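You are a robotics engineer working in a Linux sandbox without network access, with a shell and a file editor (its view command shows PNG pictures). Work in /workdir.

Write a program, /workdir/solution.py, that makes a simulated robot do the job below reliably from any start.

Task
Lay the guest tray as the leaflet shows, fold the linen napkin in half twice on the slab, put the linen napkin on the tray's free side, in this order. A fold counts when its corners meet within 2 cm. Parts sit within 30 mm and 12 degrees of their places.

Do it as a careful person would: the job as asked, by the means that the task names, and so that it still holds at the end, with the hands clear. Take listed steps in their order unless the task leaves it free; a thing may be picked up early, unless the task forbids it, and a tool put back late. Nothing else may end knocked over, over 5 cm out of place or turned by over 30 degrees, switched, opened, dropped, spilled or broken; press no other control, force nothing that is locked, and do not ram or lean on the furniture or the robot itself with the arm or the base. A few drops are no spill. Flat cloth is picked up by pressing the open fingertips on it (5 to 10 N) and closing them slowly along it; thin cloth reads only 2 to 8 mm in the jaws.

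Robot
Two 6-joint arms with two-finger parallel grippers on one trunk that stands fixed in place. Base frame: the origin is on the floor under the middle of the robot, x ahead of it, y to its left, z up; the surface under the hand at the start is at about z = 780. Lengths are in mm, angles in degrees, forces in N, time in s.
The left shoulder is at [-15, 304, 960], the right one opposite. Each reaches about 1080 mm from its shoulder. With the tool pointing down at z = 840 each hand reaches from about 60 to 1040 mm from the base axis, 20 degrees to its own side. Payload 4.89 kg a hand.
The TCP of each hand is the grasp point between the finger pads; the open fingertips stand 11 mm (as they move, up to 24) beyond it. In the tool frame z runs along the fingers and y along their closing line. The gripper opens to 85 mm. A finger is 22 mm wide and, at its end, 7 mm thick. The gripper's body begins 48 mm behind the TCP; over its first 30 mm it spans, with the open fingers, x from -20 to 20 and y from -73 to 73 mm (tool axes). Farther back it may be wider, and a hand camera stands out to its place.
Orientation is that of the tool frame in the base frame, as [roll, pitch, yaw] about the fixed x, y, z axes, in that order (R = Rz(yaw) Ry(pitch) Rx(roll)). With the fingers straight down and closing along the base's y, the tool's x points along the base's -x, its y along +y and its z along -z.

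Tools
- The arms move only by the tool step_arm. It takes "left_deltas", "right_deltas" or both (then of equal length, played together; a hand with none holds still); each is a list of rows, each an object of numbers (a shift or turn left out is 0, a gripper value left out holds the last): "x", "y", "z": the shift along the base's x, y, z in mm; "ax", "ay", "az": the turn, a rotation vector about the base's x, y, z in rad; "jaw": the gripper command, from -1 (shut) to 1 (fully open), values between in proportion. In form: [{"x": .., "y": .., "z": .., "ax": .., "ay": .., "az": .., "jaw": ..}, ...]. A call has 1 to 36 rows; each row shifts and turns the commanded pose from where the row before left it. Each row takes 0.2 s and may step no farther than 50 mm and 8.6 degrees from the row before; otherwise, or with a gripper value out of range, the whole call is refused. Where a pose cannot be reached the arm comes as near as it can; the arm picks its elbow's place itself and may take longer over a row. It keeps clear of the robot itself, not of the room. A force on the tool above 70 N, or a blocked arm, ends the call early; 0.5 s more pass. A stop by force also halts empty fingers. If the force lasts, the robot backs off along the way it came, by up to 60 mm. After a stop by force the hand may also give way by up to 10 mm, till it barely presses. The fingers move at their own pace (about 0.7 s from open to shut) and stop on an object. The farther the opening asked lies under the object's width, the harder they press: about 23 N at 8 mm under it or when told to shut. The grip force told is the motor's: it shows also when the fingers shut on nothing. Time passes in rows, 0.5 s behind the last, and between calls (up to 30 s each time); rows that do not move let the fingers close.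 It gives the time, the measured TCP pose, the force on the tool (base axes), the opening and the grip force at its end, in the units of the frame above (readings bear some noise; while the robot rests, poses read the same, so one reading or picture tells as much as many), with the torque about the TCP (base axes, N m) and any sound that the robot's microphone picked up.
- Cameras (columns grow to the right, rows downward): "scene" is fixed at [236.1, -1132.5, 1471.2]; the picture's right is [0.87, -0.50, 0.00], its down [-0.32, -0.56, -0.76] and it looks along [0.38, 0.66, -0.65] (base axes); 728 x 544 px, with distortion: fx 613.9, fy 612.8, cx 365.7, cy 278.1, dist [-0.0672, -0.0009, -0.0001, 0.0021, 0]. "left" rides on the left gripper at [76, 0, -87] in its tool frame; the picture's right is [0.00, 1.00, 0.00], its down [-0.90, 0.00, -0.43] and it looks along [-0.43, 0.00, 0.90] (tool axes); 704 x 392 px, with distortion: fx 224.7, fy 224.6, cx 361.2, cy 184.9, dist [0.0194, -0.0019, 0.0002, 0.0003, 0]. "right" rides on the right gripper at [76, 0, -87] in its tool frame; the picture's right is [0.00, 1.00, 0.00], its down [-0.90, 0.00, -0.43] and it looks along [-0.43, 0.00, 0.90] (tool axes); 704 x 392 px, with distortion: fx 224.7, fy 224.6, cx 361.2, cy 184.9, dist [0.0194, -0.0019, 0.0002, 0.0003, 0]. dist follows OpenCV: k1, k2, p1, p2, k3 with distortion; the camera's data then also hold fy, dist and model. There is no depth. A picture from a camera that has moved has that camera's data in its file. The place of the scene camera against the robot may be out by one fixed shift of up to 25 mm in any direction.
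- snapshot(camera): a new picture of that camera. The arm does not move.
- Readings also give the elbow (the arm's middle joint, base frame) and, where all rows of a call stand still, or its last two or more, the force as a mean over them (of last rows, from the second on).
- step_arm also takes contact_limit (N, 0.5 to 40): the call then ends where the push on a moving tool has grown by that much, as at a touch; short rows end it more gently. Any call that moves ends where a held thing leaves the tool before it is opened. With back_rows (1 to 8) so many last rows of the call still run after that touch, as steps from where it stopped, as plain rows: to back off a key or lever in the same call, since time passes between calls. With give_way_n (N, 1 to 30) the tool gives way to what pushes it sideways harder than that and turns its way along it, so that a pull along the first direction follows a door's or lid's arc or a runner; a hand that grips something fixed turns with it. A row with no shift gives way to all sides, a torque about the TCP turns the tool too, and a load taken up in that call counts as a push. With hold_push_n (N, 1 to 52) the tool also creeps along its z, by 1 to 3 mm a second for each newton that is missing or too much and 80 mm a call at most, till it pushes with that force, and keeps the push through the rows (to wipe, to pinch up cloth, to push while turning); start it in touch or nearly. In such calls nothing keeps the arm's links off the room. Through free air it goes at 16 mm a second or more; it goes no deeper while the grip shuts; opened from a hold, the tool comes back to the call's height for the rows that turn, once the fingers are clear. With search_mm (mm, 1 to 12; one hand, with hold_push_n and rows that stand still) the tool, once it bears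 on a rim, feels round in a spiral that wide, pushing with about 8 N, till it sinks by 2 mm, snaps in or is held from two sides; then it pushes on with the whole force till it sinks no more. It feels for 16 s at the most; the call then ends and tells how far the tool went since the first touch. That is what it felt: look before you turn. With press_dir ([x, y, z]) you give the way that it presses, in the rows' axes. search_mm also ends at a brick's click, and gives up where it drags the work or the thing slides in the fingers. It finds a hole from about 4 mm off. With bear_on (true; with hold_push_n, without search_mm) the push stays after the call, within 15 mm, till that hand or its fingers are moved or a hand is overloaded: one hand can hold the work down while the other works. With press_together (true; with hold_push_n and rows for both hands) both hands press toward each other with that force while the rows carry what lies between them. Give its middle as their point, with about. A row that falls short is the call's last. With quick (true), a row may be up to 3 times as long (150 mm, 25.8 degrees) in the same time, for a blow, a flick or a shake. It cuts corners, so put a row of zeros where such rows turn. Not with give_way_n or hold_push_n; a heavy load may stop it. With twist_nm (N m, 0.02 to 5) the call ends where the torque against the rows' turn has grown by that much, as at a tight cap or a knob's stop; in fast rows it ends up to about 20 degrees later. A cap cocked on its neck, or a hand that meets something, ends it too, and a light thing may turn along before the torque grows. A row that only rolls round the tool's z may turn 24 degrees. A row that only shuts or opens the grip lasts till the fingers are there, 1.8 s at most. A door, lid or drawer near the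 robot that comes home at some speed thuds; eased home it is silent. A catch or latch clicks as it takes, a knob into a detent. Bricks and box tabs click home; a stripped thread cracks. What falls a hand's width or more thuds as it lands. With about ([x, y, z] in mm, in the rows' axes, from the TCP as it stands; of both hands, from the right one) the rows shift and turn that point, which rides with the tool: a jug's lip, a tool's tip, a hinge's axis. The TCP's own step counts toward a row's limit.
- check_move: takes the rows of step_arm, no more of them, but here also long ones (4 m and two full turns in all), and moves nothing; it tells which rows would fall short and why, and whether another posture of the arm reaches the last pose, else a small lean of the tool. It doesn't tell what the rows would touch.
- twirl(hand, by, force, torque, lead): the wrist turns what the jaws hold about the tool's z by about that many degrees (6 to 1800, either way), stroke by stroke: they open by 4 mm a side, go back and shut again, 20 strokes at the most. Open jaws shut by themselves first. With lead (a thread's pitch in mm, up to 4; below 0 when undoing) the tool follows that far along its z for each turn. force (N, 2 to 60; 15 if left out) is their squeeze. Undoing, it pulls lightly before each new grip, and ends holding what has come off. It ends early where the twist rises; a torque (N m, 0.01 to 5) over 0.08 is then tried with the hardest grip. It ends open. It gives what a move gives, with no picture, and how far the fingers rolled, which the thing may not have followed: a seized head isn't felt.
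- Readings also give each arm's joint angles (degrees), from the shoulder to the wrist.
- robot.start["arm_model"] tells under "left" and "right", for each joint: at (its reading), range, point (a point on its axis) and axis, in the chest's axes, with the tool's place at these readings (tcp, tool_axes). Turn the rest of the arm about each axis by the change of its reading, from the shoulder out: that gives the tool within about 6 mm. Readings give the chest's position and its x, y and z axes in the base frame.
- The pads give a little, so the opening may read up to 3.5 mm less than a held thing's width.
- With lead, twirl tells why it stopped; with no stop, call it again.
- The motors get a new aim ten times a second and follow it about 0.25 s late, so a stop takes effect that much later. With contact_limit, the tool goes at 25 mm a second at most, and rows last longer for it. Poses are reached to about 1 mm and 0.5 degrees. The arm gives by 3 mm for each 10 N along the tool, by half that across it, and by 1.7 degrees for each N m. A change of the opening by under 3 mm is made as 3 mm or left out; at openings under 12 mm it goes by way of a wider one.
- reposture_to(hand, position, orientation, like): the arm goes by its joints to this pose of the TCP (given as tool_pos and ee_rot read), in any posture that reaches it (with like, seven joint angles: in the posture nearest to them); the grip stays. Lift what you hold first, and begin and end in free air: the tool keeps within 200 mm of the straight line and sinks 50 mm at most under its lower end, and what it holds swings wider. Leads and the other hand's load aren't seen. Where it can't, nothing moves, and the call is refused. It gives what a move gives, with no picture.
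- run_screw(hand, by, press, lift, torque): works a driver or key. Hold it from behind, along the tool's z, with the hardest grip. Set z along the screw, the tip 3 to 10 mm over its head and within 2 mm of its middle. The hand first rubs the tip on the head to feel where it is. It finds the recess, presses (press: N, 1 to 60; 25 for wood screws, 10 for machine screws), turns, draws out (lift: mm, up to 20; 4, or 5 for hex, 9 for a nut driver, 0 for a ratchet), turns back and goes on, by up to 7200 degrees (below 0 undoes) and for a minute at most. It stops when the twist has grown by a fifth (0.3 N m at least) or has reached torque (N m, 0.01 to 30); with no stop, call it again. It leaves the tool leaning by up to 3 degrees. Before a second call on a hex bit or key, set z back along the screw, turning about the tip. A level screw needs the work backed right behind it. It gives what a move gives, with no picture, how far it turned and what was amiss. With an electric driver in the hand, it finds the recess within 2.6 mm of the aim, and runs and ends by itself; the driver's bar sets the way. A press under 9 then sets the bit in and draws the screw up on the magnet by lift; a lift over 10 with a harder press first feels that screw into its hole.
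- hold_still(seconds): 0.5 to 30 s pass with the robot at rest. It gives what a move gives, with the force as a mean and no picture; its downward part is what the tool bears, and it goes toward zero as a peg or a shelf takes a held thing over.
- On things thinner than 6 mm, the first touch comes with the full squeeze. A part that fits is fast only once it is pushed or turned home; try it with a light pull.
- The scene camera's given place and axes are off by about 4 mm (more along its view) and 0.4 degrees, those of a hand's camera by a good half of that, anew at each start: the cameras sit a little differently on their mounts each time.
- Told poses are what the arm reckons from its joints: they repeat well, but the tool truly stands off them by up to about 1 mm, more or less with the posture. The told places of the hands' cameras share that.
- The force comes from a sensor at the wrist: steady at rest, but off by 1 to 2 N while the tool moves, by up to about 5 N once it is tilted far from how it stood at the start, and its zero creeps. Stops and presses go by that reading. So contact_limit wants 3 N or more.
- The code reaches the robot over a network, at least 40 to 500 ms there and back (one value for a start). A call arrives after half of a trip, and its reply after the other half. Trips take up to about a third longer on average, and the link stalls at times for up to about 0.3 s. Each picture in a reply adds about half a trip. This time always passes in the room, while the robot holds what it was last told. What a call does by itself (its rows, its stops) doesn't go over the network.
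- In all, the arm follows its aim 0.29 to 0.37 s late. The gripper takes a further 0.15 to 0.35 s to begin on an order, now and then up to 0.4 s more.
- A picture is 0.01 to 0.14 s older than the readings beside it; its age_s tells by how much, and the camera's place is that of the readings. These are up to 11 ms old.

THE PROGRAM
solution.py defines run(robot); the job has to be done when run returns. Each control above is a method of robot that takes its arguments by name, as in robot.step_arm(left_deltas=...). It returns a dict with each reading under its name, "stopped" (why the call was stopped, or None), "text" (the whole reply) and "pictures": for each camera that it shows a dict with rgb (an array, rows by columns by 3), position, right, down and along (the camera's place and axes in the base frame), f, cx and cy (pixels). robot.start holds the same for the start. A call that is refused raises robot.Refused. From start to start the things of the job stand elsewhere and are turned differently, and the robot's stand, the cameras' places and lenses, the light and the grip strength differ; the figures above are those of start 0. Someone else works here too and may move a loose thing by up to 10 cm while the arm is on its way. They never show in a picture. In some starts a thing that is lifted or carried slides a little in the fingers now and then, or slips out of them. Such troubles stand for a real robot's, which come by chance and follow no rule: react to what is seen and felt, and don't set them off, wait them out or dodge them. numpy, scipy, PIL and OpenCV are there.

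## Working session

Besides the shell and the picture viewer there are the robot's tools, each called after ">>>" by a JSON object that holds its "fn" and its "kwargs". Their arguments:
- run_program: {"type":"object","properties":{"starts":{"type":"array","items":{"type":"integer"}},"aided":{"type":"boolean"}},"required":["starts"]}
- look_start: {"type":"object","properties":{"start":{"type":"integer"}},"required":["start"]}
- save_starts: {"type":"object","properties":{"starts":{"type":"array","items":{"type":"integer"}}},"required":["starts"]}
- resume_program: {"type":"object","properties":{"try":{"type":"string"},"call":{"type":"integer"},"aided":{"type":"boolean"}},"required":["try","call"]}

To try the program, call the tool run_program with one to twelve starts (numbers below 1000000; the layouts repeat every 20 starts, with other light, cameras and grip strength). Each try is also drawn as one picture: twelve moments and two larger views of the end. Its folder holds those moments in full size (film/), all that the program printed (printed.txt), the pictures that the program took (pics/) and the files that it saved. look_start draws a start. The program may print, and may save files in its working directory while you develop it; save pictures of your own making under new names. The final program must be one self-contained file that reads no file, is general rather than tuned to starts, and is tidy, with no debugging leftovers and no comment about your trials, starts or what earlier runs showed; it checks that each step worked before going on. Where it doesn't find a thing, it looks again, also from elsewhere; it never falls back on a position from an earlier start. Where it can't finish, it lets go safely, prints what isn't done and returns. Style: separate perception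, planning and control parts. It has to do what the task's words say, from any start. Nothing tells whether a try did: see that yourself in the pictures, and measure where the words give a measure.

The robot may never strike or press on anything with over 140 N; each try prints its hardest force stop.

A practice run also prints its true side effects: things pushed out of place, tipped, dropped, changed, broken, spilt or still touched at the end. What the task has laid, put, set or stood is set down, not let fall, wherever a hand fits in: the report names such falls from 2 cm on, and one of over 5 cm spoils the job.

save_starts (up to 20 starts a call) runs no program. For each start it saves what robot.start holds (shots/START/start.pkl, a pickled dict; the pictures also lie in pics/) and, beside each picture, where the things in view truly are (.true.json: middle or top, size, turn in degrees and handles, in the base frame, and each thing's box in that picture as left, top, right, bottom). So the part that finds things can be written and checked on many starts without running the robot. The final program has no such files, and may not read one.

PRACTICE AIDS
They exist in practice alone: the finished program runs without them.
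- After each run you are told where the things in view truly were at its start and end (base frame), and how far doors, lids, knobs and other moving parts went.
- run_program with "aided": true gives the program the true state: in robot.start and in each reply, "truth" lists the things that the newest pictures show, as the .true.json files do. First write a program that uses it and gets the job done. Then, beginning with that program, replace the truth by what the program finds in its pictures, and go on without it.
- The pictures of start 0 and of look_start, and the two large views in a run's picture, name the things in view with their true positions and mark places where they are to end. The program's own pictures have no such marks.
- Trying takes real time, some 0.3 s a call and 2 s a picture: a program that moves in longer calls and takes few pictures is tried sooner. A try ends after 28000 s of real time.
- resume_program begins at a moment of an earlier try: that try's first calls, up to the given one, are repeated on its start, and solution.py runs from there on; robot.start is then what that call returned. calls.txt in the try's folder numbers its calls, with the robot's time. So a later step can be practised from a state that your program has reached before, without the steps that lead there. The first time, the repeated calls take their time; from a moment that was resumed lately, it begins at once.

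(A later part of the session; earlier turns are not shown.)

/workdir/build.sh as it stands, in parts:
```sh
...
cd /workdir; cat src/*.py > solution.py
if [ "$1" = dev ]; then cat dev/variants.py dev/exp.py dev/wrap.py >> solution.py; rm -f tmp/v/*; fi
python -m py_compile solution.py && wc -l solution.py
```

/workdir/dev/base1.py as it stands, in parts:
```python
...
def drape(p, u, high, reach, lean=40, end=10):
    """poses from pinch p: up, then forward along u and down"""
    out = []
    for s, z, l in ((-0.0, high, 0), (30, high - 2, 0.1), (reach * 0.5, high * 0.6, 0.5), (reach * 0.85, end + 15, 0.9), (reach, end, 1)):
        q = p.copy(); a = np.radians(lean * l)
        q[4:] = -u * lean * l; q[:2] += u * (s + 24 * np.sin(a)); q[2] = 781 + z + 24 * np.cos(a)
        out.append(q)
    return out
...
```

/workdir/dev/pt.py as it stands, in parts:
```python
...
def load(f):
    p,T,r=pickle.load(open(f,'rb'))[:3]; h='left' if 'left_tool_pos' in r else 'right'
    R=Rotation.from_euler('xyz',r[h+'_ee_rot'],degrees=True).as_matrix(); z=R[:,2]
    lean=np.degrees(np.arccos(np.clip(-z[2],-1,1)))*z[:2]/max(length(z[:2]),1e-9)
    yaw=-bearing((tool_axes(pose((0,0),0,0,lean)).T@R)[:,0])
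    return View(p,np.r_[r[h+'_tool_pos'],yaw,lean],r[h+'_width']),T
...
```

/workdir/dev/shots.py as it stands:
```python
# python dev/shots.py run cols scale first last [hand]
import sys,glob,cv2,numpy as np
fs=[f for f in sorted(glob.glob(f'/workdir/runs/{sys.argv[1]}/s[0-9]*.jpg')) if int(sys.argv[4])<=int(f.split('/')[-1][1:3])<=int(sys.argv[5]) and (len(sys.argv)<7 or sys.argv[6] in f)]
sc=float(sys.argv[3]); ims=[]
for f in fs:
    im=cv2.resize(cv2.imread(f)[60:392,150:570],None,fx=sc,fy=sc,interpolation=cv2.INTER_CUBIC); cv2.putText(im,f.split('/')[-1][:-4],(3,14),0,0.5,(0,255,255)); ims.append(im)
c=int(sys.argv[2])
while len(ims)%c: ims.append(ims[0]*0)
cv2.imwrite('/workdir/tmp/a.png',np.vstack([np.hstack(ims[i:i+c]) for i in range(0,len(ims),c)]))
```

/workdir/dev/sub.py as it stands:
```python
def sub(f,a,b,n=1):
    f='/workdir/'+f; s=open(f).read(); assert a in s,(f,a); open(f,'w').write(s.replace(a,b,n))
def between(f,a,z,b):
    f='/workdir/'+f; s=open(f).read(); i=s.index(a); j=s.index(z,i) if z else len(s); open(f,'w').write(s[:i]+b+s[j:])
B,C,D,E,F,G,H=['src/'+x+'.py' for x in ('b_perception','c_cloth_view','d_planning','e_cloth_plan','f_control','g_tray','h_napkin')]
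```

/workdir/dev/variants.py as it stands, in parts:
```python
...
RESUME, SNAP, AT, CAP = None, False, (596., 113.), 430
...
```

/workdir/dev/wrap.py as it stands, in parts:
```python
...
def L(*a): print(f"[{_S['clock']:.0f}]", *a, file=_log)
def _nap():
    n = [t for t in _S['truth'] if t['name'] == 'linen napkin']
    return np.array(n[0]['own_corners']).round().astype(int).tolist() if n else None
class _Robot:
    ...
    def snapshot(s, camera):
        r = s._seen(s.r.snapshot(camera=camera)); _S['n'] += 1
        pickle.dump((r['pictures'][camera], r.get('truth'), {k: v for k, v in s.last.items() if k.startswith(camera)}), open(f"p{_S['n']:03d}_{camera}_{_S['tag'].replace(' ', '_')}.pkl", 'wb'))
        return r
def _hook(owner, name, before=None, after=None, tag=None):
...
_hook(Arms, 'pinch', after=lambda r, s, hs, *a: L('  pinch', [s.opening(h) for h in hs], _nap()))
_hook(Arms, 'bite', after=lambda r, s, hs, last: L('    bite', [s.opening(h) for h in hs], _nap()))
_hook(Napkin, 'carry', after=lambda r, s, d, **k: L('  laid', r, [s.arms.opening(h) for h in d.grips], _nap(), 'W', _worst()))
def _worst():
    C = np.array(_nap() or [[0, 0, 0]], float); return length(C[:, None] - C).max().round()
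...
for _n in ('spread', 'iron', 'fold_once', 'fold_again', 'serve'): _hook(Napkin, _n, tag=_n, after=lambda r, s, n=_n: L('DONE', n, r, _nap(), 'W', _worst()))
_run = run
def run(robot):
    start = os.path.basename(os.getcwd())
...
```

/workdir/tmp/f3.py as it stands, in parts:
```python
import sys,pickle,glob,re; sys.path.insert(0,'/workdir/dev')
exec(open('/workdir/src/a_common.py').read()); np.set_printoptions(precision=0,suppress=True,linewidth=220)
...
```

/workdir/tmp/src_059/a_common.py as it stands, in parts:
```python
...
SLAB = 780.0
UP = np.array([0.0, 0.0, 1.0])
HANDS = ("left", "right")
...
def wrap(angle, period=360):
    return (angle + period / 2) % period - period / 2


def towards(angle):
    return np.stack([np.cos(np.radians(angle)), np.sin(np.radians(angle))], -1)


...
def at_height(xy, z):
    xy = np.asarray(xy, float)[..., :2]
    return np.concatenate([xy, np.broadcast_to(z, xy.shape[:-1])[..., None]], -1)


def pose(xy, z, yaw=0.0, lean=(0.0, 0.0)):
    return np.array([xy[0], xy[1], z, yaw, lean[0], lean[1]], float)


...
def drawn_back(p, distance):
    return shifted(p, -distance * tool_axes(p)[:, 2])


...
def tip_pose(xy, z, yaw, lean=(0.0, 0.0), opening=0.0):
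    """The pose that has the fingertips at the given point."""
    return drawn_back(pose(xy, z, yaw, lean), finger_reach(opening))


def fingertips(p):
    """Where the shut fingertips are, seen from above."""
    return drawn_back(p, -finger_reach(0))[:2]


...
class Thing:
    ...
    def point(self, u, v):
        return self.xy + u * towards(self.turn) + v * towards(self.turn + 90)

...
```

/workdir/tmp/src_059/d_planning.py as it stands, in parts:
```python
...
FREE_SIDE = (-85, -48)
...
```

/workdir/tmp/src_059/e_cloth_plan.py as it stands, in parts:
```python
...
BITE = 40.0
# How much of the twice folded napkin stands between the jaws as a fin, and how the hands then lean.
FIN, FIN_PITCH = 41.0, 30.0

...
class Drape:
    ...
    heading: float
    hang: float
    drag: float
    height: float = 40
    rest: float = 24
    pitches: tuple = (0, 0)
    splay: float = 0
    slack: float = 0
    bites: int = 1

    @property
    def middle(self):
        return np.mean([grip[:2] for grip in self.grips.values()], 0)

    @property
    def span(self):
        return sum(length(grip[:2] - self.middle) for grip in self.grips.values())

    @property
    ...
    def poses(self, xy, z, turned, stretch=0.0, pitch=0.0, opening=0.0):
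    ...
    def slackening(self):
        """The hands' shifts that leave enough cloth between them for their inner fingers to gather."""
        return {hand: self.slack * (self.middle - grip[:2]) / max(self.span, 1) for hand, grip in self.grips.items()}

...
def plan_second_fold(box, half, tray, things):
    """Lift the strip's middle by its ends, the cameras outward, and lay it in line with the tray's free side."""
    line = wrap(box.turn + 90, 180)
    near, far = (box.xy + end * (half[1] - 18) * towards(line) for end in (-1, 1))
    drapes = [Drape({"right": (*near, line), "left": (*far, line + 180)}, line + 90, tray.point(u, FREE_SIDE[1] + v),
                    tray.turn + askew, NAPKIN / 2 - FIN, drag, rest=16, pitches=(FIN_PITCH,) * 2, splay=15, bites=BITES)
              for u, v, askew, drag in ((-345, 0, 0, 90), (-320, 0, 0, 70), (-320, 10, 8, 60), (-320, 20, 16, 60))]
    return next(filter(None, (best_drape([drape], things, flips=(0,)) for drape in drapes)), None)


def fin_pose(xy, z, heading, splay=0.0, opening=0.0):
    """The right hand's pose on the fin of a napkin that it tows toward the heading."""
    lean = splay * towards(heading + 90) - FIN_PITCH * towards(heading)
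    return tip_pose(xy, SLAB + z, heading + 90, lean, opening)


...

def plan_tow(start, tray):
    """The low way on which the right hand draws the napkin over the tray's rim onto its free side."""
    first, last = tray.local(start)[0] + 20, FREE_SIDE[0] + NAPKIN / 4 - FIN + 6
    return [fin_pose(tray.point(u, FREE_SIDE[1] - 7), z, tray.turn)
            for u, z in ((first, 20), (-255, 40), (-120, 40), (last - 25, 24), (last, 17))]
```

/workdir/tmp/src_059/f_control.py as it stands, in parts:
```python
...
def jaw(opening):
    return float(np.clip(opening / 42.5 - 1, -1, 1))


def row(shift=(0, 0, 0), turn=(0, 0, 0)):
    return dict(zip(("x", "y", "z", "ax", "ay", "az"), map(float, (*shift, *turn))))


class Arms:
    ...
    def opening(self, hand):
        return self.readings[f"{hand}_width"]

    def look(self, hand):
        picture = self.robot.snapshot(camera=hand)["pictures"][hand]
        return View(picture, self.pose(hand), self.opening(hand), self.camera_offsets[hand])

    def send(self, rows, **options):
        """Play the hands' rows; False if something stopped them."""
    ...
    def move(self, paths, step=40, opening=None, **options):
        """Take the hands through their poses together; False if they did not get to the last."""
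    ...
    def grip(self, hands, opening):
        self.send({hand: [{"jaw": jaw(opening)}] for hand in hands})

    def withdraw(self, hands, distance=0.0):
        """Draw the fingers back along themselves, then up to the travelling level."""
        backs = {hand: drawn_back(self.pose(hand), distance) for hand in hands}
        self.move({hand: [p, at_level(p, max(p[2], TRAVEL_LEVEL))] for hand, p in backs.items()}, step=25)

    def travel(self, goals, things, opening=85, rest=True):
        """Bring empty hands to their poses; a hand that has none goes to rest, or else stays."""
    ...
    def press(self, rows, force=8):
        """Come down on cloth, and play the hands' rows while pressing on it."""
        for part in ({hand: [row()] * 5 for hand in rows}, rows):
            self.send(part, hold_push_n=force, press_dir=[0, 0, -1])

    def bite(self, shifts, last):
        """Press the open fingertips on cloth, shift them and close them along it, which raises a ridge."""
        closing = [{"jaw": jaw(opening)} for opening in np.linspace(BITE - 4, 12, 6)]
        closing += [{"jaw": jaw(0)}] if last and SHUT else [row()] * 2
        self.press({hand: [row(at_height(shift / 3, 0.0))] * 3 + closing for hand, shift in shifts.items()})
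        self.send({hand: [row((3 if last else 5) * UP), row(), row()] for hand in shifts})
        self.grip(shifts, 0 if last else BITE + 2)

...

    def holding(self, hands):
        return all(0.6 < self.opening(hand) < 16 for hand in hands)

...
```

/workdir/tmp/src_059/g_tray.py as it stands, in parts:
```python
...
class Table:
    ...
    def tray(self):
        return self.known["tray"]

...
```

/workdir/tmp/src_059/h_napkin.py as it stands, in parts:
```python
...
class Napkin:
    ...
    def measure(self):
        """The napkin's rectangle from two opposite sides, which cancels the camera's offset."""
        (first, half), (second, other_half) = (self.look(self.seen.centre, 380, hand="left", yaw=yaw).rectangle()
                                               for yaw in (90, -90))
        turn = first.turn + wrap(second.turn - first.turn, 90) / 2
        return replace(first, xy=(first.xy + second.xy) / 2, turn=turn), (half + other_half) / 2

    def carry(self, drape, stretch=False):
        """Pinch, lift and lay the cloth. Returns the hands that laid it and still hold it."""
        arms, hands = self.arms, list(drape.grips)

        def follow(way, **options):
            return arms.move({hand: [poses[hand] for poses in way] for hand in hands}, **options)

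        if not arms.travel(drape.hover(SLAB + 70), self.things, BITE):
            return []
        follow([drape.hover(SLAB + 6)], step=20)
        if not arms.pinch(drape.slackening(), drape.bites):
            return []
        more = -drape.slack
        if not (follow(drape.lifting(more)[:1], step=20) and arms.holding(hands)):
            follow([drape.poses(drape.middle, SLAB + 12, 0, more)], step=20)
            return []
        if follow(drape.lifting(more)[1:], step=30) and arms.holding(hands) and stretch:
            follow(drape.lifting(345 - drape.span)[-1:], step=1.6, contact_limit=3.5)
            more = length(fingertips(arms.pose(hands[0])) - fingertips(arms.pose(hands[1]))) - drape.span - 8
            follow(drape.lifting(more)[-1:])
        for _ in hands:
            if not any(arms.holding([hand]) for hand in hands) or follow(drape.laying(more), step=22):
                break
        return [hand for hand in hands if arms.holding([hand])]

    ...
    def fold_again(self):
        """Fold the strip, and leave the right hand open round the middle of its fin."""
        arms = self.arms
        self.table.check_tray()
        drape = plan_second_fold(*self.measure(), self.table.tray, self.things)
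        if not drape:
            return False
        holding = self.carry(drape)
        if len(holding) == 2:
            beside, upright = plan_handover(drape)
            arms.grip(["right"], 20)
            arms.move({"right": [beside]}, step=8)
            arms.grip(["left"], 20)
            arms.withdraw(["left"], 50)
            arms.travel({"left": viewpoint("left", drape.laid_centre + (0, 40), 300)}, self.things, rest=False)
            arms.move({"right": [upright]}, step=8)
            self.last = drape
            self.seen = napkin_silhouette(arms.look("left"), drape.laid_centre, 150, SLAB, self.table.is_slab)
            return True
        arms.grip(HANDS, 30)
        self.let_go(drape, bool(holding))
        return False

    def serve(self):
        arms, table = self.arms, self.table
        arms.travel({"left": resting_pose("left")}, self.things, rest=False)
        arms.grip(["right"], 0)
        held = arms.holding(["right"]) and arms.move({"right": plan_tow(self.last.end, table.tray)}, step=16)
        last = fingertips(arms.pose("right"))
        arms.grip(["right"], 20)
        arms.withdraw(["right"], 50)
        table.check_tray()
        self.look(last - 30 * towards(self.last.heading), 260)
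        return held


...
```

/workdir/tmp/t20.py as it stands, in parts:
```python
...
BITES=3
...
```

View /workdir/tmp/a.png

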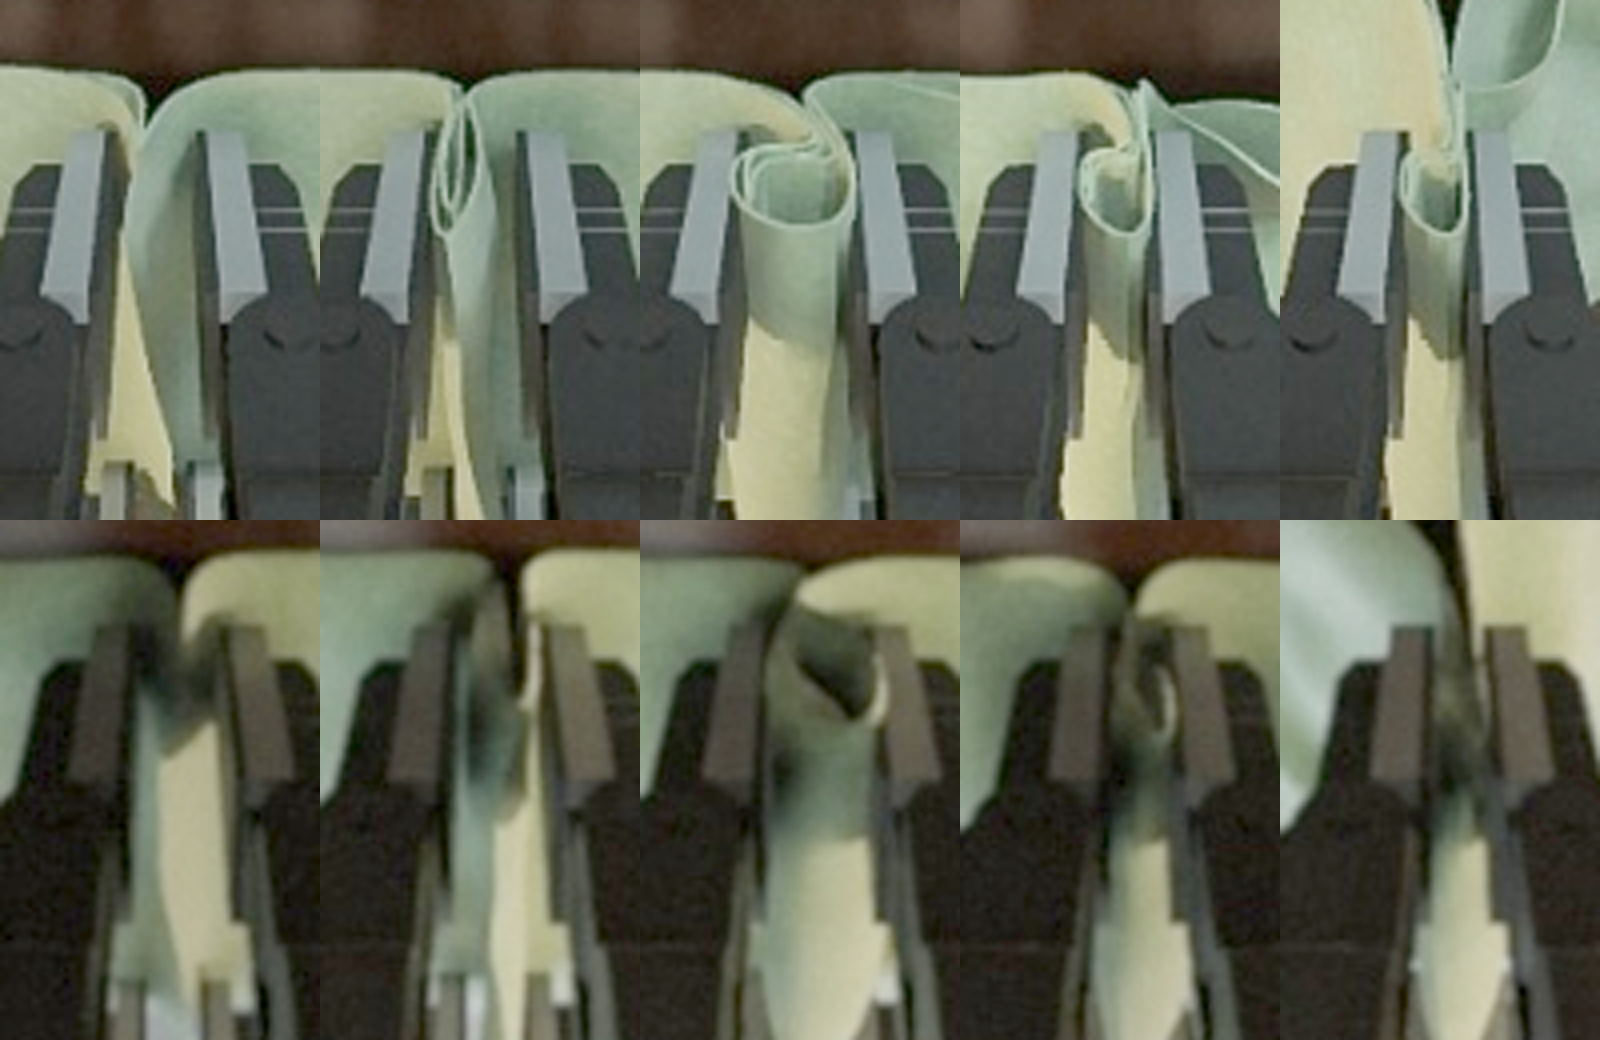

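```bash
cd /workdir
cat > tmp/ed.py <<'E'
import sys; sys.path.insert(0,'/workdir/dev')
from sub import *
between(F,'    def bite(self','    def holding','''    def bite(self, shifts, last, hold=0):
        """Press the open fingertips on cloth, shift them and close them along it, which raises a ridge."""
        closing = [{"jaw": jaw(opening)} for opening in np.linspace(BITE - 4, 12, 6)]
        closing += [{"jaw": jaw(0)}] if last and not hold else [row()] * 2
        self.press({hand: [row(at_height(shift / 3, 0.0))] * 3 + closing for hand, shift in shifts.items()})
        self.send({hand: [row((3 if last else 5) * UP), row(), row()] for hand in shifts})
        self.grip(shifts, hold if last else BITE + 2)

    def pinch(self, shifts, bites, hold):
        """Gather a ridge bite by bite, and once more for a hand that hardly has any; True if all hold it."""
        for bite in range(bites):
            self.bite(shifts, bite == bites - 1, hold)
        weak = {hand: np.zeros(2) for hand in shifts if self.opening(hand) < 1.3}
        if weak:
            self.send({hand: [row(2 * UP), {"jaw": jaw(BITE)}] for hand in weak})
            self.bite(weak, True, hold)
        return self.holding(shifts)

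''')
sub(E,'    bites: int = 1\n','    bites: int = 1\n    hold: float = 0\n')
sub(E,'bites=BITES)','bites=BITES, hold=HOLD)')
sub(E,'FIN, FIN_PITCH = 41.0, 30.0','FIN, FIN_PITCH = 26.0, 30.0')
sub(H,'drape.slackening(), drape.bites)','drape.slackening(), drape.bites, drape.hold)')
sub(E,'''def plan_tow(start, tray):''','''def plan_straightening(drape):
    """A short tow on the slab, which draws all plies straight."""
    start = drape.end - 4 * towards(drape.heading + 90)
    return [fin_pose(start + ahead * towards(drape.heading), z, drape.heading) for ahead, z in ((15, 15), (40, 12))]


def plan_tow(start, tray):''')
sub(H,'''            arms.move({"right": [beside]}, step=8)
''','''            arms.move({"right": [beside]}, step=8, opening=None)
            arms.grip(["right"], 14)
''')
sub(H,'''            arms.move({"right": [upright]}, step=8)
''','''            arms.move({"right": [upright]}, step=8)
            arms.grip(["right"], drape.hold)
            arms.move({"right": plan_straightening(drape)}, step=8)
            arms.grip(["right"], 14)
''')
sub(H,'''        arms.grip(["right"], 0)
        held = arms.holding(["right"]) and arms.move({"right": plan_tow(self.last.end, table.tray)}, step=16)''','''        arms.grip(["right"], self.last.hold)
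        held = arms.move({"right": plan_tow(fingertips(arms.pose("right")), table.tray)}, step=16)''')
sub(H,', step=8, opening=None)',', step=8)')
sub('dev/wrap.py',"after=lambda r, s, hs, last: L('    bite', [s.opening(h) for h in hs], _nap()))","after=lambda r, s, hs, *a: L('    bite', [s.opening(h) for h in hs], _nap()))")
sub('dev/wrap.py',"_run = run\n","""def _snap(arms, name, hands=HANDS):
    if _S['tag'] not in ('fold_again', 'serve') or not _S.get('f2'): return
    L('      >', name, [(arms.opening(h), arms.readings[h + '_grip_force']) for h in HANDS], _nap(), 'W', _worst())
    _S['k'] = _S.get('k', 0) + 1
    for h in hands if SNAP else ():
        cv2.imwrite(f"s{_S['k']:02d}_{h}_{name}.jpg", arms.robot.r.snapshot(camera=h)['pictures'][h]['rgb'][:, :, ::-1])
_hook(Napkin, 'carry', before=lambda s, d, **k: _S.update(f2=_S['tag'] == 'fold_again'))
_hook(Arms, 'grip', before=lambda s, hs, w: _snap(s, f'pre{w:.0f}', hs), after=lambda r, s, hs, w: _snap(s, f'grip{w:.0f}', hs if w < 12 else ()))
_hook(Drape, 'laying', before=lambda d, *a: _snap(_S['arms'], 'hang') if _S.get('carry') else None)
_hook(Arms, 'pinch', after=lambda r, s, *a: _S.update(carry=1, arms=s))
_hook(Napkin, 'carry', after=lambda *a, **k: _S.update(carry=0))
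_run = run
""")
E
python tmp/ed.py
cat > dev/exp.py <<'E'


def tail(s):
    s.fold_again(); s.serve()
    arms = s.arms
E
sed -i '1s/.*/VARIANTS = [dict(BITES=2, HOLD=5.0)]/; 2s/.*/RESUME, SNAP, AT, CAP = "tail", True, (596., 113.), 430/' dev/variants.py
grep -n "def check_tray" -A22 src/g_tray.py; cat build.sh; ./build.sh dev; python -c "import solution"; rm -f log.txt; cat tmp/t20.py
```

```text
42:    def check_tray(self):
43-        """Look at the tray again; where it has been moved, what stands on it has moved along."""
44-        before = self.tray
45-        riding = {name: thing for name, thing in self.known.items() if thing.kind in POSTS and self.on_tray(thing.xy)}
46-        if not self.confirm_tray():
47-            self.find_tray()
48-        if length(self.tray.xy - before.xy) > 8:
49-            for name, thing in riding.items():
50-                self.known[name] = replace(thing, xy=self.tray.point(*before.local(thing.xy)),
51-                                           turn=thing.turn + self.tray.turn - before.turn)
52-
53-    def find_leaflet(self):
54-        for aside in (20, 180, -140):
55-            self.arms.travel({"right": pose(self.tray.xy + (90, aside), SLAB + 340, 0, (45, 0))}, self.things())
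56-            found = find([self.arms.look("right")], "leaflet", self.tray.xy + (320, aside + 30), (110, 160))
57-            if found and found[0].score > CONVINCING["leaflet"]:
58-                self.known["leaflet"] = found[0]
59-                return
60-
61-    def on_tray(self, xy, margin=0.0):
62-        return (abs(self.tray.local(xy)) < np.array([216, 152]) + margin).all(-1)
63-
64-    def is_slab(self, xy):
#!/bin/bash
# ./build.sh          final file;  ./build.sh dev   with logging wrapper and dev/variants.py
cd /workdir; cat src/*.py > solution.py
if [ "$1" = dev ]; then cat dev/variants.py dev/exp.py dev/wrap.py >> solution.py; rm -f tmp/v/*; fi
python -m py_compile solution.py && wc -l solution.py
1555 solution.py
exec(open('dev/pt.py').read()); exec(''.join(open(f'src/{n}').read() for n in ('d_planning.py','e_cloth_plan.py')))
BITES=3
for txy in ((400,-260),(400,-210),(500,-210),(603,-210),(603,-409),(400,-410),(437,-347)):
    tray=Thing('tray',np.array(txy,float),-90); things=[tray,replace(tray,kind='surroundings'),Thing('leaflet',tray.point(-100,278),-90)]+[Thing(n.rstrip(' 12'),tray.point(*uv),-90+t,783+{'tea cake':6,'rice cake':28}.get(n,0)) for n,(uv,t) in LEAFLET.items()]
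    B=bench_of(tray); print(txy)
    for sm in (0,180):
        d=plan_first_fold(Thing('n',B+(10,0),3.),np.array([136.,135]),sm,B,things)
        c=d.end-(67-14)*towards(d.heading)
        out=[]
        for dt,dc in ((0,0),(-6,15),(6,-15)):
            e=plan_second_fold(Thing('n',c+dc,d.heading+90+dt),np.array([136.,67.5]),tray,things)
            out.append(e and (round(e.merit(things)[0]),round(tray.local(e.end)[0]),e.drag,round(max(length(p[4:]-q) for w in e.laying() for p,q in zip(w.values(),[(15,30),(-15,30)])))))
        print('  ',d.heading,c.round(),round(d.merit(things)[0]),out)
    e=plan_second_fold(Thing('n',c,d.heading+90),np.array([136.,67.5]),tray,things)
    if not e: continue
    last=e.laying()[-1]; a,b=plan_handover(e); up=at_level(drawn_back(last['left'],50),TRAVEL_LEVEL)
    vp=viewpoint('left',e.laid_centre+(0,40),300)
    p1,r1=transit({'left':up,'right':a},{'left':vp},things,85); p2,r2=transit({'left':vp,'right':b},{'left':resting_pose('left')},things,85)
    print('   hand',[round(room_at(x,things,20)) for x in ({'left':last['left'],'right':a},{'left':up,'right':a})],round(r1),round(r2),'tow',[round(room_at({'right':p},things,0)) for p in in_steps([[b]+plan_tow(e.end,tray)],30,8)[0]],last['right'][4:],last['left'][4:])
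```

>>> {"fn": "resume_program", "kwargs": {"try": "047_start62", "call": 83, "aided": true}}

```text
start 62: the program ran to its end; ended at 320 s after 62 calls; force stops 0; side effects: none; picture: runs/060_start62/film.png
truly, at the start (base frame, mm): guest tray middle [437.0, -347.0, 792.0], turned -90.0 degrees; teacup middle [696.0, -632.0, 811.0], turned -34.0 degrees; teacup middle [569.0, -28.0, 811.0], turned -29.0 degrees; creamer middle [690.0, -482.0, 813.0], turned -109.0 degrees; tea saucer middle [395.0, 29.0, 791.0], turned -94.0 degrees; wrapped tea cake middle [663.0, -391.0, 791.0], turned -94.0 degrees; wrapped rice cake middle [654.0, -300.0, 791.0], turned -98.0 degrees; linen napkin middle [330.0, -763.0, 796.0], its own corners [[367.0, -757.0, 781.0], [330.0, -845.0, 781.0], [382.0, -753.0, 801.0], [352.0, -623.0, 781.0]], 27% lying open; slab top [770.0, -250.0, 780.0], turned -90.0 degrees; tray's free side top [390.0, -262.0, 782.0], turned -90.0 degrees; tower post middle [530.0, -990.0, 894.0], turned -90.0 degrees
truly, at the end (base frame, mm): guest tray middle [437.0, -347.0, 792.0], turned -90.0 degrees; teacup middle [696.0, -632.0, 811.0], turned -34.0 degrees; teacup middle [519.0, -239.0, 814.0], turned 91.0 degrees; creamer middle [690.0, -482.0, 813.0], turned -109.0 degrees; tea saucer middle [381.0, -431.0, 794.0], turned -93.0 degrees; wrapped tea cake middle [663.0, -391.0, 791.0], turned -94.0 degrees; wrapped rice cake middle [654.0, -300.0, 791.0], turned -98.0 degrees; linen napkin middle [390.0, 13.0, 783.0], its own corners [[454.0, 81.0, 783.0], [457.0, 75.0, 781.0], [456.0, 74.0, 785.0], [454.0, 82.0, 784.0]], 25% lying open; slab top [770.0, -250.0, 780.0], turned -90.0 degrees; tray's free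 side top [390.0, -262.0, 782.0], turned -90.0 degrees
```

```bash
cd /workdir; cut -c1-220 runs/060_start62/log.txt; ls runs/060_start62/*.jpg | wc -l; python dev/shots.py 060_start62 5 0.75 1 30
```

```text
[0] variant 0 {'BITES': '2', 'HOLD': '5.0'} 060_start62
[221]   seen 1 area 0.48 True rect [596.4 113.4] 90.1 [272.2 134.8] gaps [-0.3  0.   1.8  4.4] [[663, -24, 781], [664, -22, 783], [664, 248, 782], [663, 252, 781]]
[224] tray True [ 433.3 -347. ] -91 s0.64 err [-3.7  0. ] -1 tilt 0
[228]   seen 3 area 0.49 True rect [597.4 114.2] 90.2 [272.2 135. ] gaps [-0.8 -0.1  2.2  3.4] [[663, -24, 781], [664, -22, 783], [664, 248, 782], [663, 252, 781]]
[234]   seen 4 area 0.49 True rect [596.3 113.7] 90.2 [272.1 135.1] gaps [-0.1 -0.9  2.   3.1] [[663, -24, 781], [664, -22, 783], [664, 248, 782], [663, 252, 781]]
[234] DRAPE fold_again {'right': [547.0, 114.0, 0.0], 'left': [646.0, 114.0, -180.0]} tail 90 end [390.6  -1.3] head -91 hang 112 room [18.2 -8.7]
[243]       push 5 [(40.3, 7.6), (40.7, 8.3)]
[247]       push 11 [(11.1, 9.3), (12.0, 7.6)]
[248]       > pre42 [(11.1, 0.2), (12.0, 0.7)] [[665, -9, 781], [666, -6, 783], [663, 235, 782], [663, 239, 781]] W 248.0
[250]       > grip42 [(42.0, 0.1), (42.0, 0.1)] [[666, -9, 781], [667, -7, 783], [665, 236, 782], [664, 240, 781]] W 249.0
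[250]     bite [42.0, 42.0] [[666, -9, 781], [667, -7, 783], [665, 236, 782], [664, 240, 781]]
[252]       push 5 [(42.0, 6.9), (42.4, 8.4)]
[261]       push 11 [(12.0, 9.6), (11.1, 7.7)]
[263]       > pre5 [(12.0, 0.2), (11.1, 0.4)] [[666, 5, 781], [667, 8, 783], [666, 222, 782], [665, 226, 781]] W 221.0
[265]       > grip5 [(4.4, 2.4), (5.2, 1.9)] [[664, 5, 781], [664, 8, 782], [665, 219, 782], [665, 223, 781]] W 218.0
[265]     bite [5.2, 4.4] [[664, 5, 781], [664, 8, 782], [665, 219, 782], [665, 223, 781]]
[265]   pinch [5.2, 4.4] [[664, 5, 781], [664, 8, 782], [665, 219, 782], [665, 223, 781]]
[270]       > hang [(4.4, 2.1), (4.8, 0.9)] [[459, 219, 818], [459, 213, 821], [462, 229, 827], [458, 227, 818]] W 17.0
[274]   laid ['right', 'left'] [4.8, 4.4] [[459, 106, 783], [461, 100, 781], [461, 101, 785], [459, 107, 784]] W 8.0
[274]       > pre20 [(4.4, 1.7), (4.8, 1.0)] [[459, 106, 783], [461, 100, 781], [461, 101, 785], [459, 107, 784]] W 8.0
[276]       > grip20 [(4.4, 2.5), (19.9, 0.1)] [[459, 106, 783], [461, 100, 781], [461, 101, 785], [459, 107, 784]] W 8.0
[278]       > pre14 [(4.4, 2.6), (19.9, 0.1)] [[459, 107, 783], [461, 100, 781], [461, 101, 785], [459, 107, 784]] W 8.0
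[279]       > grip14 [(4.4, 2.6), (14.1, 0.1)] [[459, 107, 783], [461, 100, 781], [461, 101, 785], [459, 107, 784]] W 8.0
[279]       > pre20 [(4.4, 2.6), (14.1, 0.1)] [[459, 107, 783], [461, 100, 781], [461, 101, 785], [459, 107, 784]] W 8.0
[281]       > grip20 [(20.4, 0.1), (14.1, 0.2)] [[459, 107, 783], [461, 100, 781], [461, 102, 785], [459, 108, 784]] W 9.0
[290]       > pre5 [(85.3, 0.2), (14.1, 0.0)] [[459, 107, 783], [461, 100, 781], [461, 102, 785], [459, 108, 784]] W 9.0
[291]       > grip5 [(85.3, 0.1), (6.1, 0.5)] [[459, 107, 783], [461, 100, 781], [461, 102, 785], [459, 108, 784]] W 9.0
[294]       > pre14 [(85.3, 0.1), (6.1, 0.0)] [[454, 81, 783], [457, 75, 781], [456, 75, 785], [454, 82, 784]] W 8.0
[295]       > grip14 [(85.3, 0.0), (14.1, 0.0)] [[454, 81, 783], [457, 75, 781], [456, 75, 785], [454, 82, 784]] W 8.0
[295] DONE fold_again True [[454, 81, 783], [457, 75, 781], [456, 75, 785], [454, 82, 784]] W 8.0
[295]   transit room 0 {'left': array([ 420.,  540., 1110.,    0.,    0.,    0.])}
[299]       > pre5 [(85.3, 0.0), (14.1, 0.0)] [[454, 81, 783], [457, 75, 781], [456, 75, 785], [454, 82, 784]] W 8.0
[300]       > grip5 [(85.3, 0.0), (5.7, 0.2)] [[454, 81, 783], [457, 75, 781], [456, 75, 785], [454, 82, 784]] W 8.0
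[305]       > pre20 [(85.3, 0.1), (5.7, 0.2)] [[454, 81, 783], [457, 75, 781], [456, 74, 785], [454, 82, 784]] W 8.0
[307]       > grip20 [(85.3, 0.0), (19.5, 0.0)] [[454, 81, 783], [457, 75, 781], [456, 74, 785], [454, 82, 784]] W 8.0
[311] tray True [ 433.1 -346.8] -91 s0.64 err [-3.9  0.2] -1 tilt 0
[313] search napkin
[320]   seen 9 area 0.25 True rect [388.5   9.5] 90.5 [139.2 135.6] gaps [2.2 4.2 1.5 2.3] [[454, 81, 783], [457, 75, 781], [456, 74, 785], [454, 82, 784]]
[320] DONE serve True [[454, 81, 783], [457, 75, 781], [456, 74, 785], [454, 82, 784]] W 8.0
[320] END cpu 2
17
```

View /workdir/tmp/a.png

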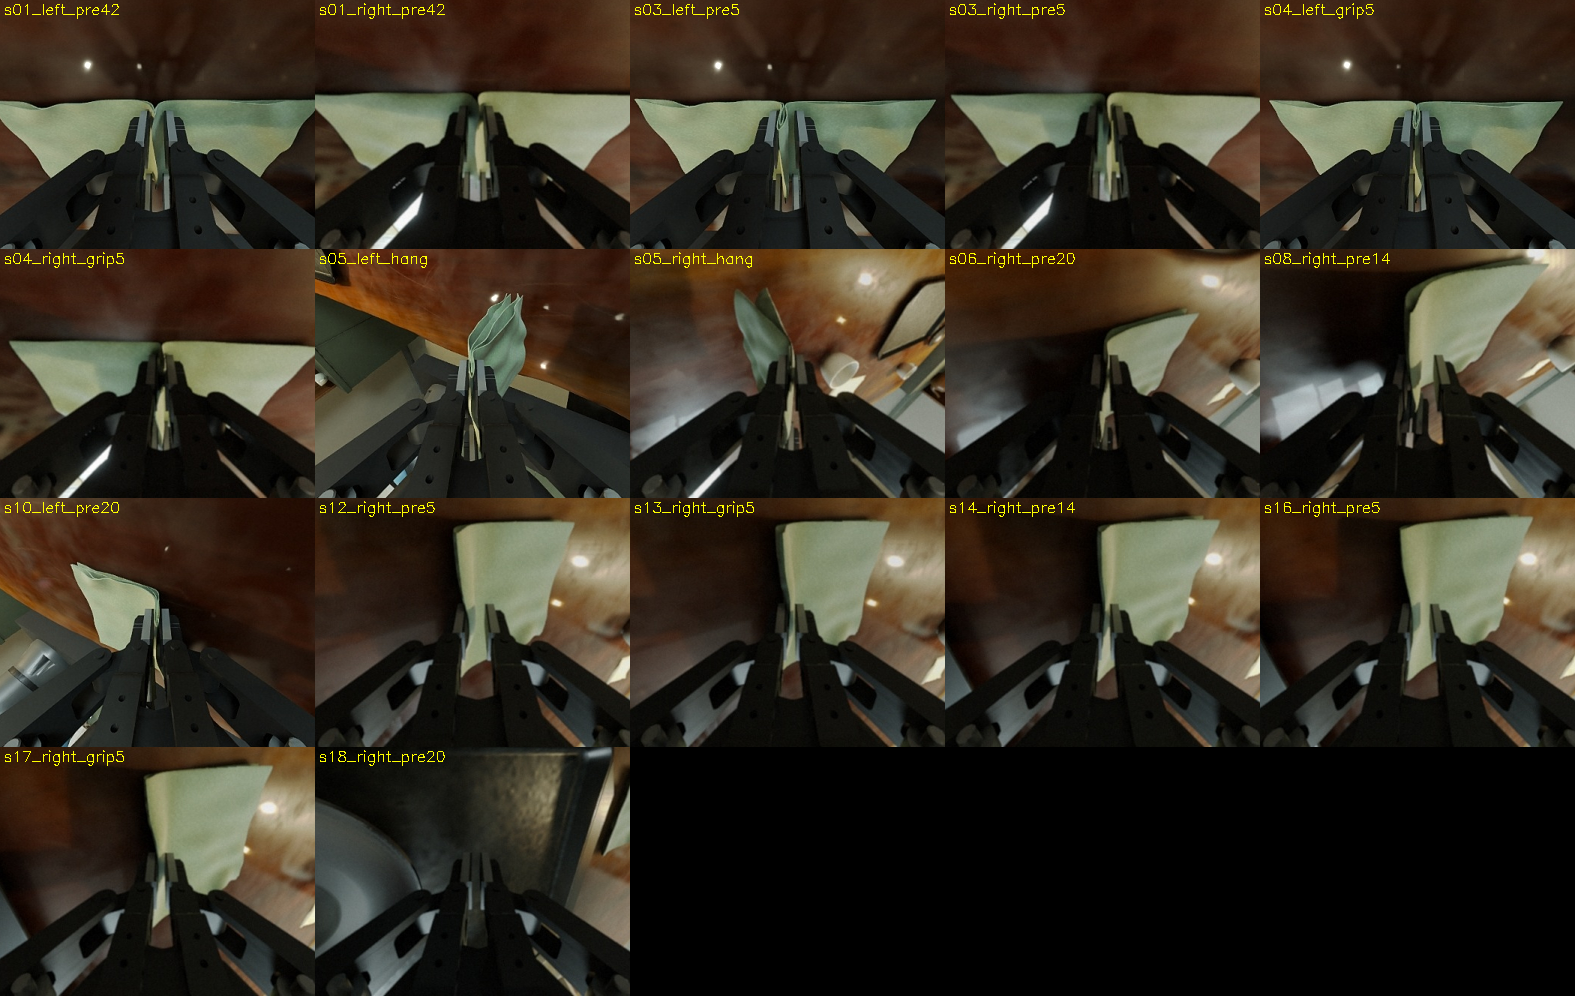

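```bash
cd /workdir
cat > tmp/ed.py <<'E'
import sys; sys.path.insert(0,'/workdir/dev')
from sub import *
between(F,'    def bite(self','    def holding','''    def bite(self, shifts, shut):
        """Press the open fingertips on cloth, shift them and close them along it, which raises a ridge."""
        closing = [{"jaw": jaw(opening)} for opening in np.linspace(BITE - 4, 12, 6)]
        closing += [{"jaw": jaw(0)}] if shut else [row()] * 2
        self.press({hand: [row(at_height(shift / 3, 0.0))] * 3 + closing for hand, shift in shifts.items()})
        self.send({hand: [row(3 * UP), row(), row()] for hand in shifts})

    def pinch(self, shifts):
        """Take hold of one ply, with a second bite for a hand that hardly has any; True if all hold it."""
        self.bite(shifts, True)
        self.grip(shifts, 0)
        weak = {hand: np.zeros(2) for hand in shifts if self.opening(hand) < 1.3}
        if weak:
            self.send({hand: [row(2 * UP), {"jaw": jaw(BITE)}] for hand in weak})
            self.bite(weak, True)
            self.grip(weak, 0)
        return self.holding(shifts)

    def gather(self, shifts):
        """Take hold of two plies: two short bites keep them together in one ridge."""
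        self.bite(shifts, False)
        self.send({hand: [row(2 * UP), row(), {"jaw": jaw(BITE + 2)}] for hand in shifts})
        self.bite(shifts, False)
        return self.clasp(shifts, 1.2)

    def clasp(self, hands, force):
        """Close on a ridge with no more than about this force, as a hard squeeze wedges its inner ply out."""
        for opening in (4.8, 4.0, 3.2, 2.4):
            self.grip(hands, opening)
            hands = [hand for hand in hands if self.readings[f"{hand}_grip_force"] < force]
            if not hands:
                return True
        return False

''')
sub(E,'    bites: int = 1\n    hold: float = 0\n','    plies: int = 1\n')
sub(E,'bites=BITES, hold=HOLD)','plies=2)')
between(E,'def plan_straightening','def plan_tow','')
sub(H,'arms.pinch(drape.slackening(), drape.bites, drape.hold)','(arms.pinch if drape.plies == 1 else arms.gather)(drape.slackening())')
sub(H,'''            arms.grip(["right"], drape.hold)
            arms.move({"right": plan_straightening(drape)}, step=8)
            arms.grip(["right"], 14)
''','')
sub(H,'''        arms.grip(["right"], self.last.hold)
        held = arms.move(''','''        held = arms.clasp(["right"], 2.5) and arms.move(''')
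sub('dev/wrap.py',"_hook(Arms, 'pinch', after=lambda r, s, *a: _S.update(carry=1, arms=s))","_hook(Arms, 'gather', after=lambda r, s, *a: _S.update(carry=1, arms=s))")
sub('dev/wrap.py',"_nap(), 'W', _worst())\n    _S['k']","_nap(), 'W', _worst(), 'top', _top())\n    _S['k']")
sub('dev/wrap.py',"def _snap(","def _top(): return [t['foot_top_z'][1] - 780 for t in _S['truth'] if t['name'] == 'linen napkin']\ndef _snap(")
E
python tmp/ed.py
cat > dev/exp.py <<'E'


def tail(s):
    arms = s.arms; _S['tag'] = 'fold_again'
    d = plan_second_fold(*s.measure(), s.table.tray, s.things)
    s.carry(d); _snap(arms, 'laid', ())
    fwd = towards(d.heading)
    follow = lambda way, **k: arms.move({h: [p[h] for p in way] for h in HANDS}, **k)
    follow([d.poses(d.end + a * fwd, SLAB + z, 1, 0, p) for a, z, p in ((5, 11, 10), (5, 9, -5), (3, 10.5, BACK))], step=8)
    _snap(arms, 'bent'); L([arms.readings[h + '_ft_force'] for h in HANDS])
    follow([d.poses(d.end + a * fwd, SLAB + z, 1, 0, p) for a, z, p in ((4, 12, 0),)], step=8)
    arms.grip(HANDS, 44); _snap(arms, 'open')
    arms.withdraw(HANDS, 40); _snap(arms, 'away', ())
    s.look(d.laid_centre, 250); _snap(arms, 'looked', ())
    at = lambda a, z, w, p=30: tip_pose(d.end - 4 * towards(d.heading + 90) + a * fwd, SLAB + z, d.heading + 90, -p * fwd, w)
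    arms.travel({'right': drawn_back(at(12, 19, 50), 70)}, s.things, 50)
    arms.move({'right': [at(12, 19, 50)]}, step=12); _snap(arms, 'around', ['right'])
    a, b = arms.pose('right'), at(4, 10, 12)
    arms.send({'right': [dict(row((b - a)[:3] / 7), jaw=jaw(w)) for w in np.linspace(45, 12, 7)]})
    if arms.clasp(['right'], 2.5):
        _S['tag'] = 'serve'
        way = plan_tow(fingertips(arms.pose('right')), s.table.tray)
        arms.move({'right': way[:2]}, step=16); _snap(arms, 'rim', ['right'])
        arms.move({'right': way[2:]}, step=16)
        arms.grip(['right'], 20); arms.withdraw(['right'], 50)
        s.look(s.table.tray.point(*FREE_SIDE), 230); _snap(arms, 'end', ['right'])
E
sed -i '1s/.*/VARIANTS = [dict(BACK=-25)]/' dev/variants.py
./build.sh dev; python -c "import solution"; rm -f log.txt; python - <<'E'
import pickle,glob
p,T,r=pickle.load(open(sorted(glob.glob('/workdir/runs/060_start62/p*.pkl'))[-1],'rb'))
print([t for t in T if 'napkin' in t['name']])
E
```

```text
1582 solution.py
[{'name': 'linen napkin', 'centre': [390.0, 13.0, 783.0], 'corners': [[456.0, -58.0, 789.0], [454.0, 82.0, 784.0], [320.0, 80.0, 792.0], [321.0, -57.0, 790.0]], 'top_z': 792.0, 'own_corners': [[454.0, 81.0, 783.0], [457.0, 75.0, 781.0], [456.0, 74.0, 785.0], [454.0, 82.0, 784.0]], 'lies_open': 0.25}]
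```

>>> {"fn": "resume_program", "kwargs": {"try": "047_start62", "call": 83, "aided": true}}

```text
start 62: the program ran to its end; ended at 253 s after 15 calls; force stops 0; side effects: guest napkin is still touched; picture: runs/061_start62/film.png
truly, at the start (base frame, mm): guest tray middle [437.0, -347.0, 792.0], turned -90.0 degrees; teacup middle [696.0, -632.0, 811.0], turned -34.0 degrees; teacup middle [569.0, -28.0, 811.0], turned -29.0 degrees; creamer middle [690.0, -482.0, 813.0], turned -109.0 degrees; tea saucer middle [395.0, 29.0, 791.0], turned -94.0 degrees; wrapped tea cake middle [663.0, -391.0, 791.0], turned -94.0 degrees; wrapped rice cake middle [654.0, -300.0, 791.0], turned -98.0 degrees; linen napkin middle [330.0, -763.0, 796.0], its own corners [[367.0, -757.0, 781.0], [330.0, -845.0, 781.0], [382.0, -753.0, 801.0], [352.0, -623.0, 781.0]], 27% lying open; slab top [770.0, -250.0, 780.0], turned -90.0 degrees; tray's free side top [390.0, -262.0, 782.0], turned -90.0 degrees; tower post middle [530.0, -990.0, 894.0], turned -90.0 degrees
truly, at the end (base frame, mm): guest tray middle [437.0, -347.0, 792.0], turned -90.0 degrees; teacup middle [696.0, -632.0, 811.0], turned -34.0 degrees; teacup middle [519.0, -239.0, 814.0], turned 91.0 degrees; creamer middle [690.0, -482.0, 813.0], turned -109.0 degrees; tea saucer middle [381.0, -431.0, 794.0], turned -93.0 degrees; wrapped tea cake middle [663.0, -391.0, 791.0], turned -94.0 degrees; wrapped rice cake middle [654.0, -300.0, 791.0], turned -98.0 degrees; linen napkin middle [599.0, 117.0, 783.0], its own corners [[665.0, 1.0, 781.0], [665.0, 4.0, 783.0], [664.0, 228.0, 782.0], [661.0, 235.0, 781.0]], 41% lying open; slab top [770.0, -250.0, 780.0], turned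 -90.0 degrees; tray's free side top [390.0, -262.0, 782.0], turned -90.0 degrees; large cup middle [589.0, 458.0, 814.0], turned 58.0 degrees; leaflet middle [874.0, -268.0, 913.0], turned -95.0 degrees
crash                                                                                        ~~~~^^
  File "solution.py", line 1560, in _top
    def _top(): return [t['foot_top_z'][1] - 780 for t in _S['truth'] if t['name'] == 'linen napkin']
                        ~^^^^^^^^^^^^^^
KeyError: 'foot_top_z'
```

```bash
cd /workdir && sed -i "s/t\['foot_top_z'\]\[1\] - 780 for t/(t['top_z'] - 780, [c[2] - 780 for c in t['corners']]) for t/" dev/wrap.py && ./build.sh dev
```

```text
1582 solution.py
```

>>> {"fn": "resume_program", "kwargs": {"try": "047_start62", "call": 83, "aided": true}}

```text
start 62: the program ran to its end; ended at 308 s after 62 calls; force stops 0; side effects: none; picture: runs/062_start62/film.png
truly, at the start (base frame, mm): guest tray middle [437.0, -347.0, 792.0], turned -90.0 degrees; teacup middle [696.0, -632.0, 811.0], turned -34.0 degrees; teacup middle [569.0, -28.0, 811.0], turned -29.0 degrees; creamer middle [690.0, -482.0, 813.0], turned -109.0 degrees; tea saucer middle [395.0, 29.0, 791.0], turned -94.0 degrees; wrapped tea cake middle [663.0, -391.0, 791.0], turned -94.0 degrees; wrapped rice cake middle [654.0, -300.0, 791.0], turned -98.0 degrees; linen napkin middle [330.0, -763.0, 796.0], its own corners [[367.0, -757.0, 781.0], [330.0, -845.0, 781.0], [382.0, -753.0, 801.0], [352.0, -623.0, 781.0]], 27% lying open; slab top [770.0, -250.0, 780.0], turned -90.0 degrees; tray's free side top [390.0, -262.0, 782.0], turned -90.0 degrees; tower post middle [530.0, -990.0, 894.0], turned -90.0 degrees
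truly, at the end (base frame, mm): guest tray middle [437.0, -347.0, 792.0], turned -90.0 degrees; teacup middle [696.0, -632.0, 811.0], turned -34.0 degrees; teacup middle [519.0, -239.0, 814.0], turned 91.0 degrees; creamer middle [690.0, -482.0, 813.0], turned -109.0 degrees; tea saucer middle [381.0, -431.0, 794.0], turned -93.0 degrees; wrapped tea cake middle [663.0, -391.0, 791.0], turned -94.0 degrees; wrapped rice cake middle [654.0, -300.0, 791.0], turned -98.0 degrees; linen napkin middle [384.0, -261.0, 786.0], its own corners [[444.0, -188.0, 787.0], [445.0, -190.0, 784.0], [458.0, -213.0, 787.0], [441.0, -186.0, 787.0]], 27% lying open; slab top [770.0, -250.0, 780.0], turned -90.0 degrees; tray's free side top [390.0, -262.0, 782.0], turned -90.0 degrees; large cup middle [589.0, 458.0, 814.0], turned 58.0 degrees; leaflet middle [874.0, -268.0, 913.0], turned -95.0 degrees
```

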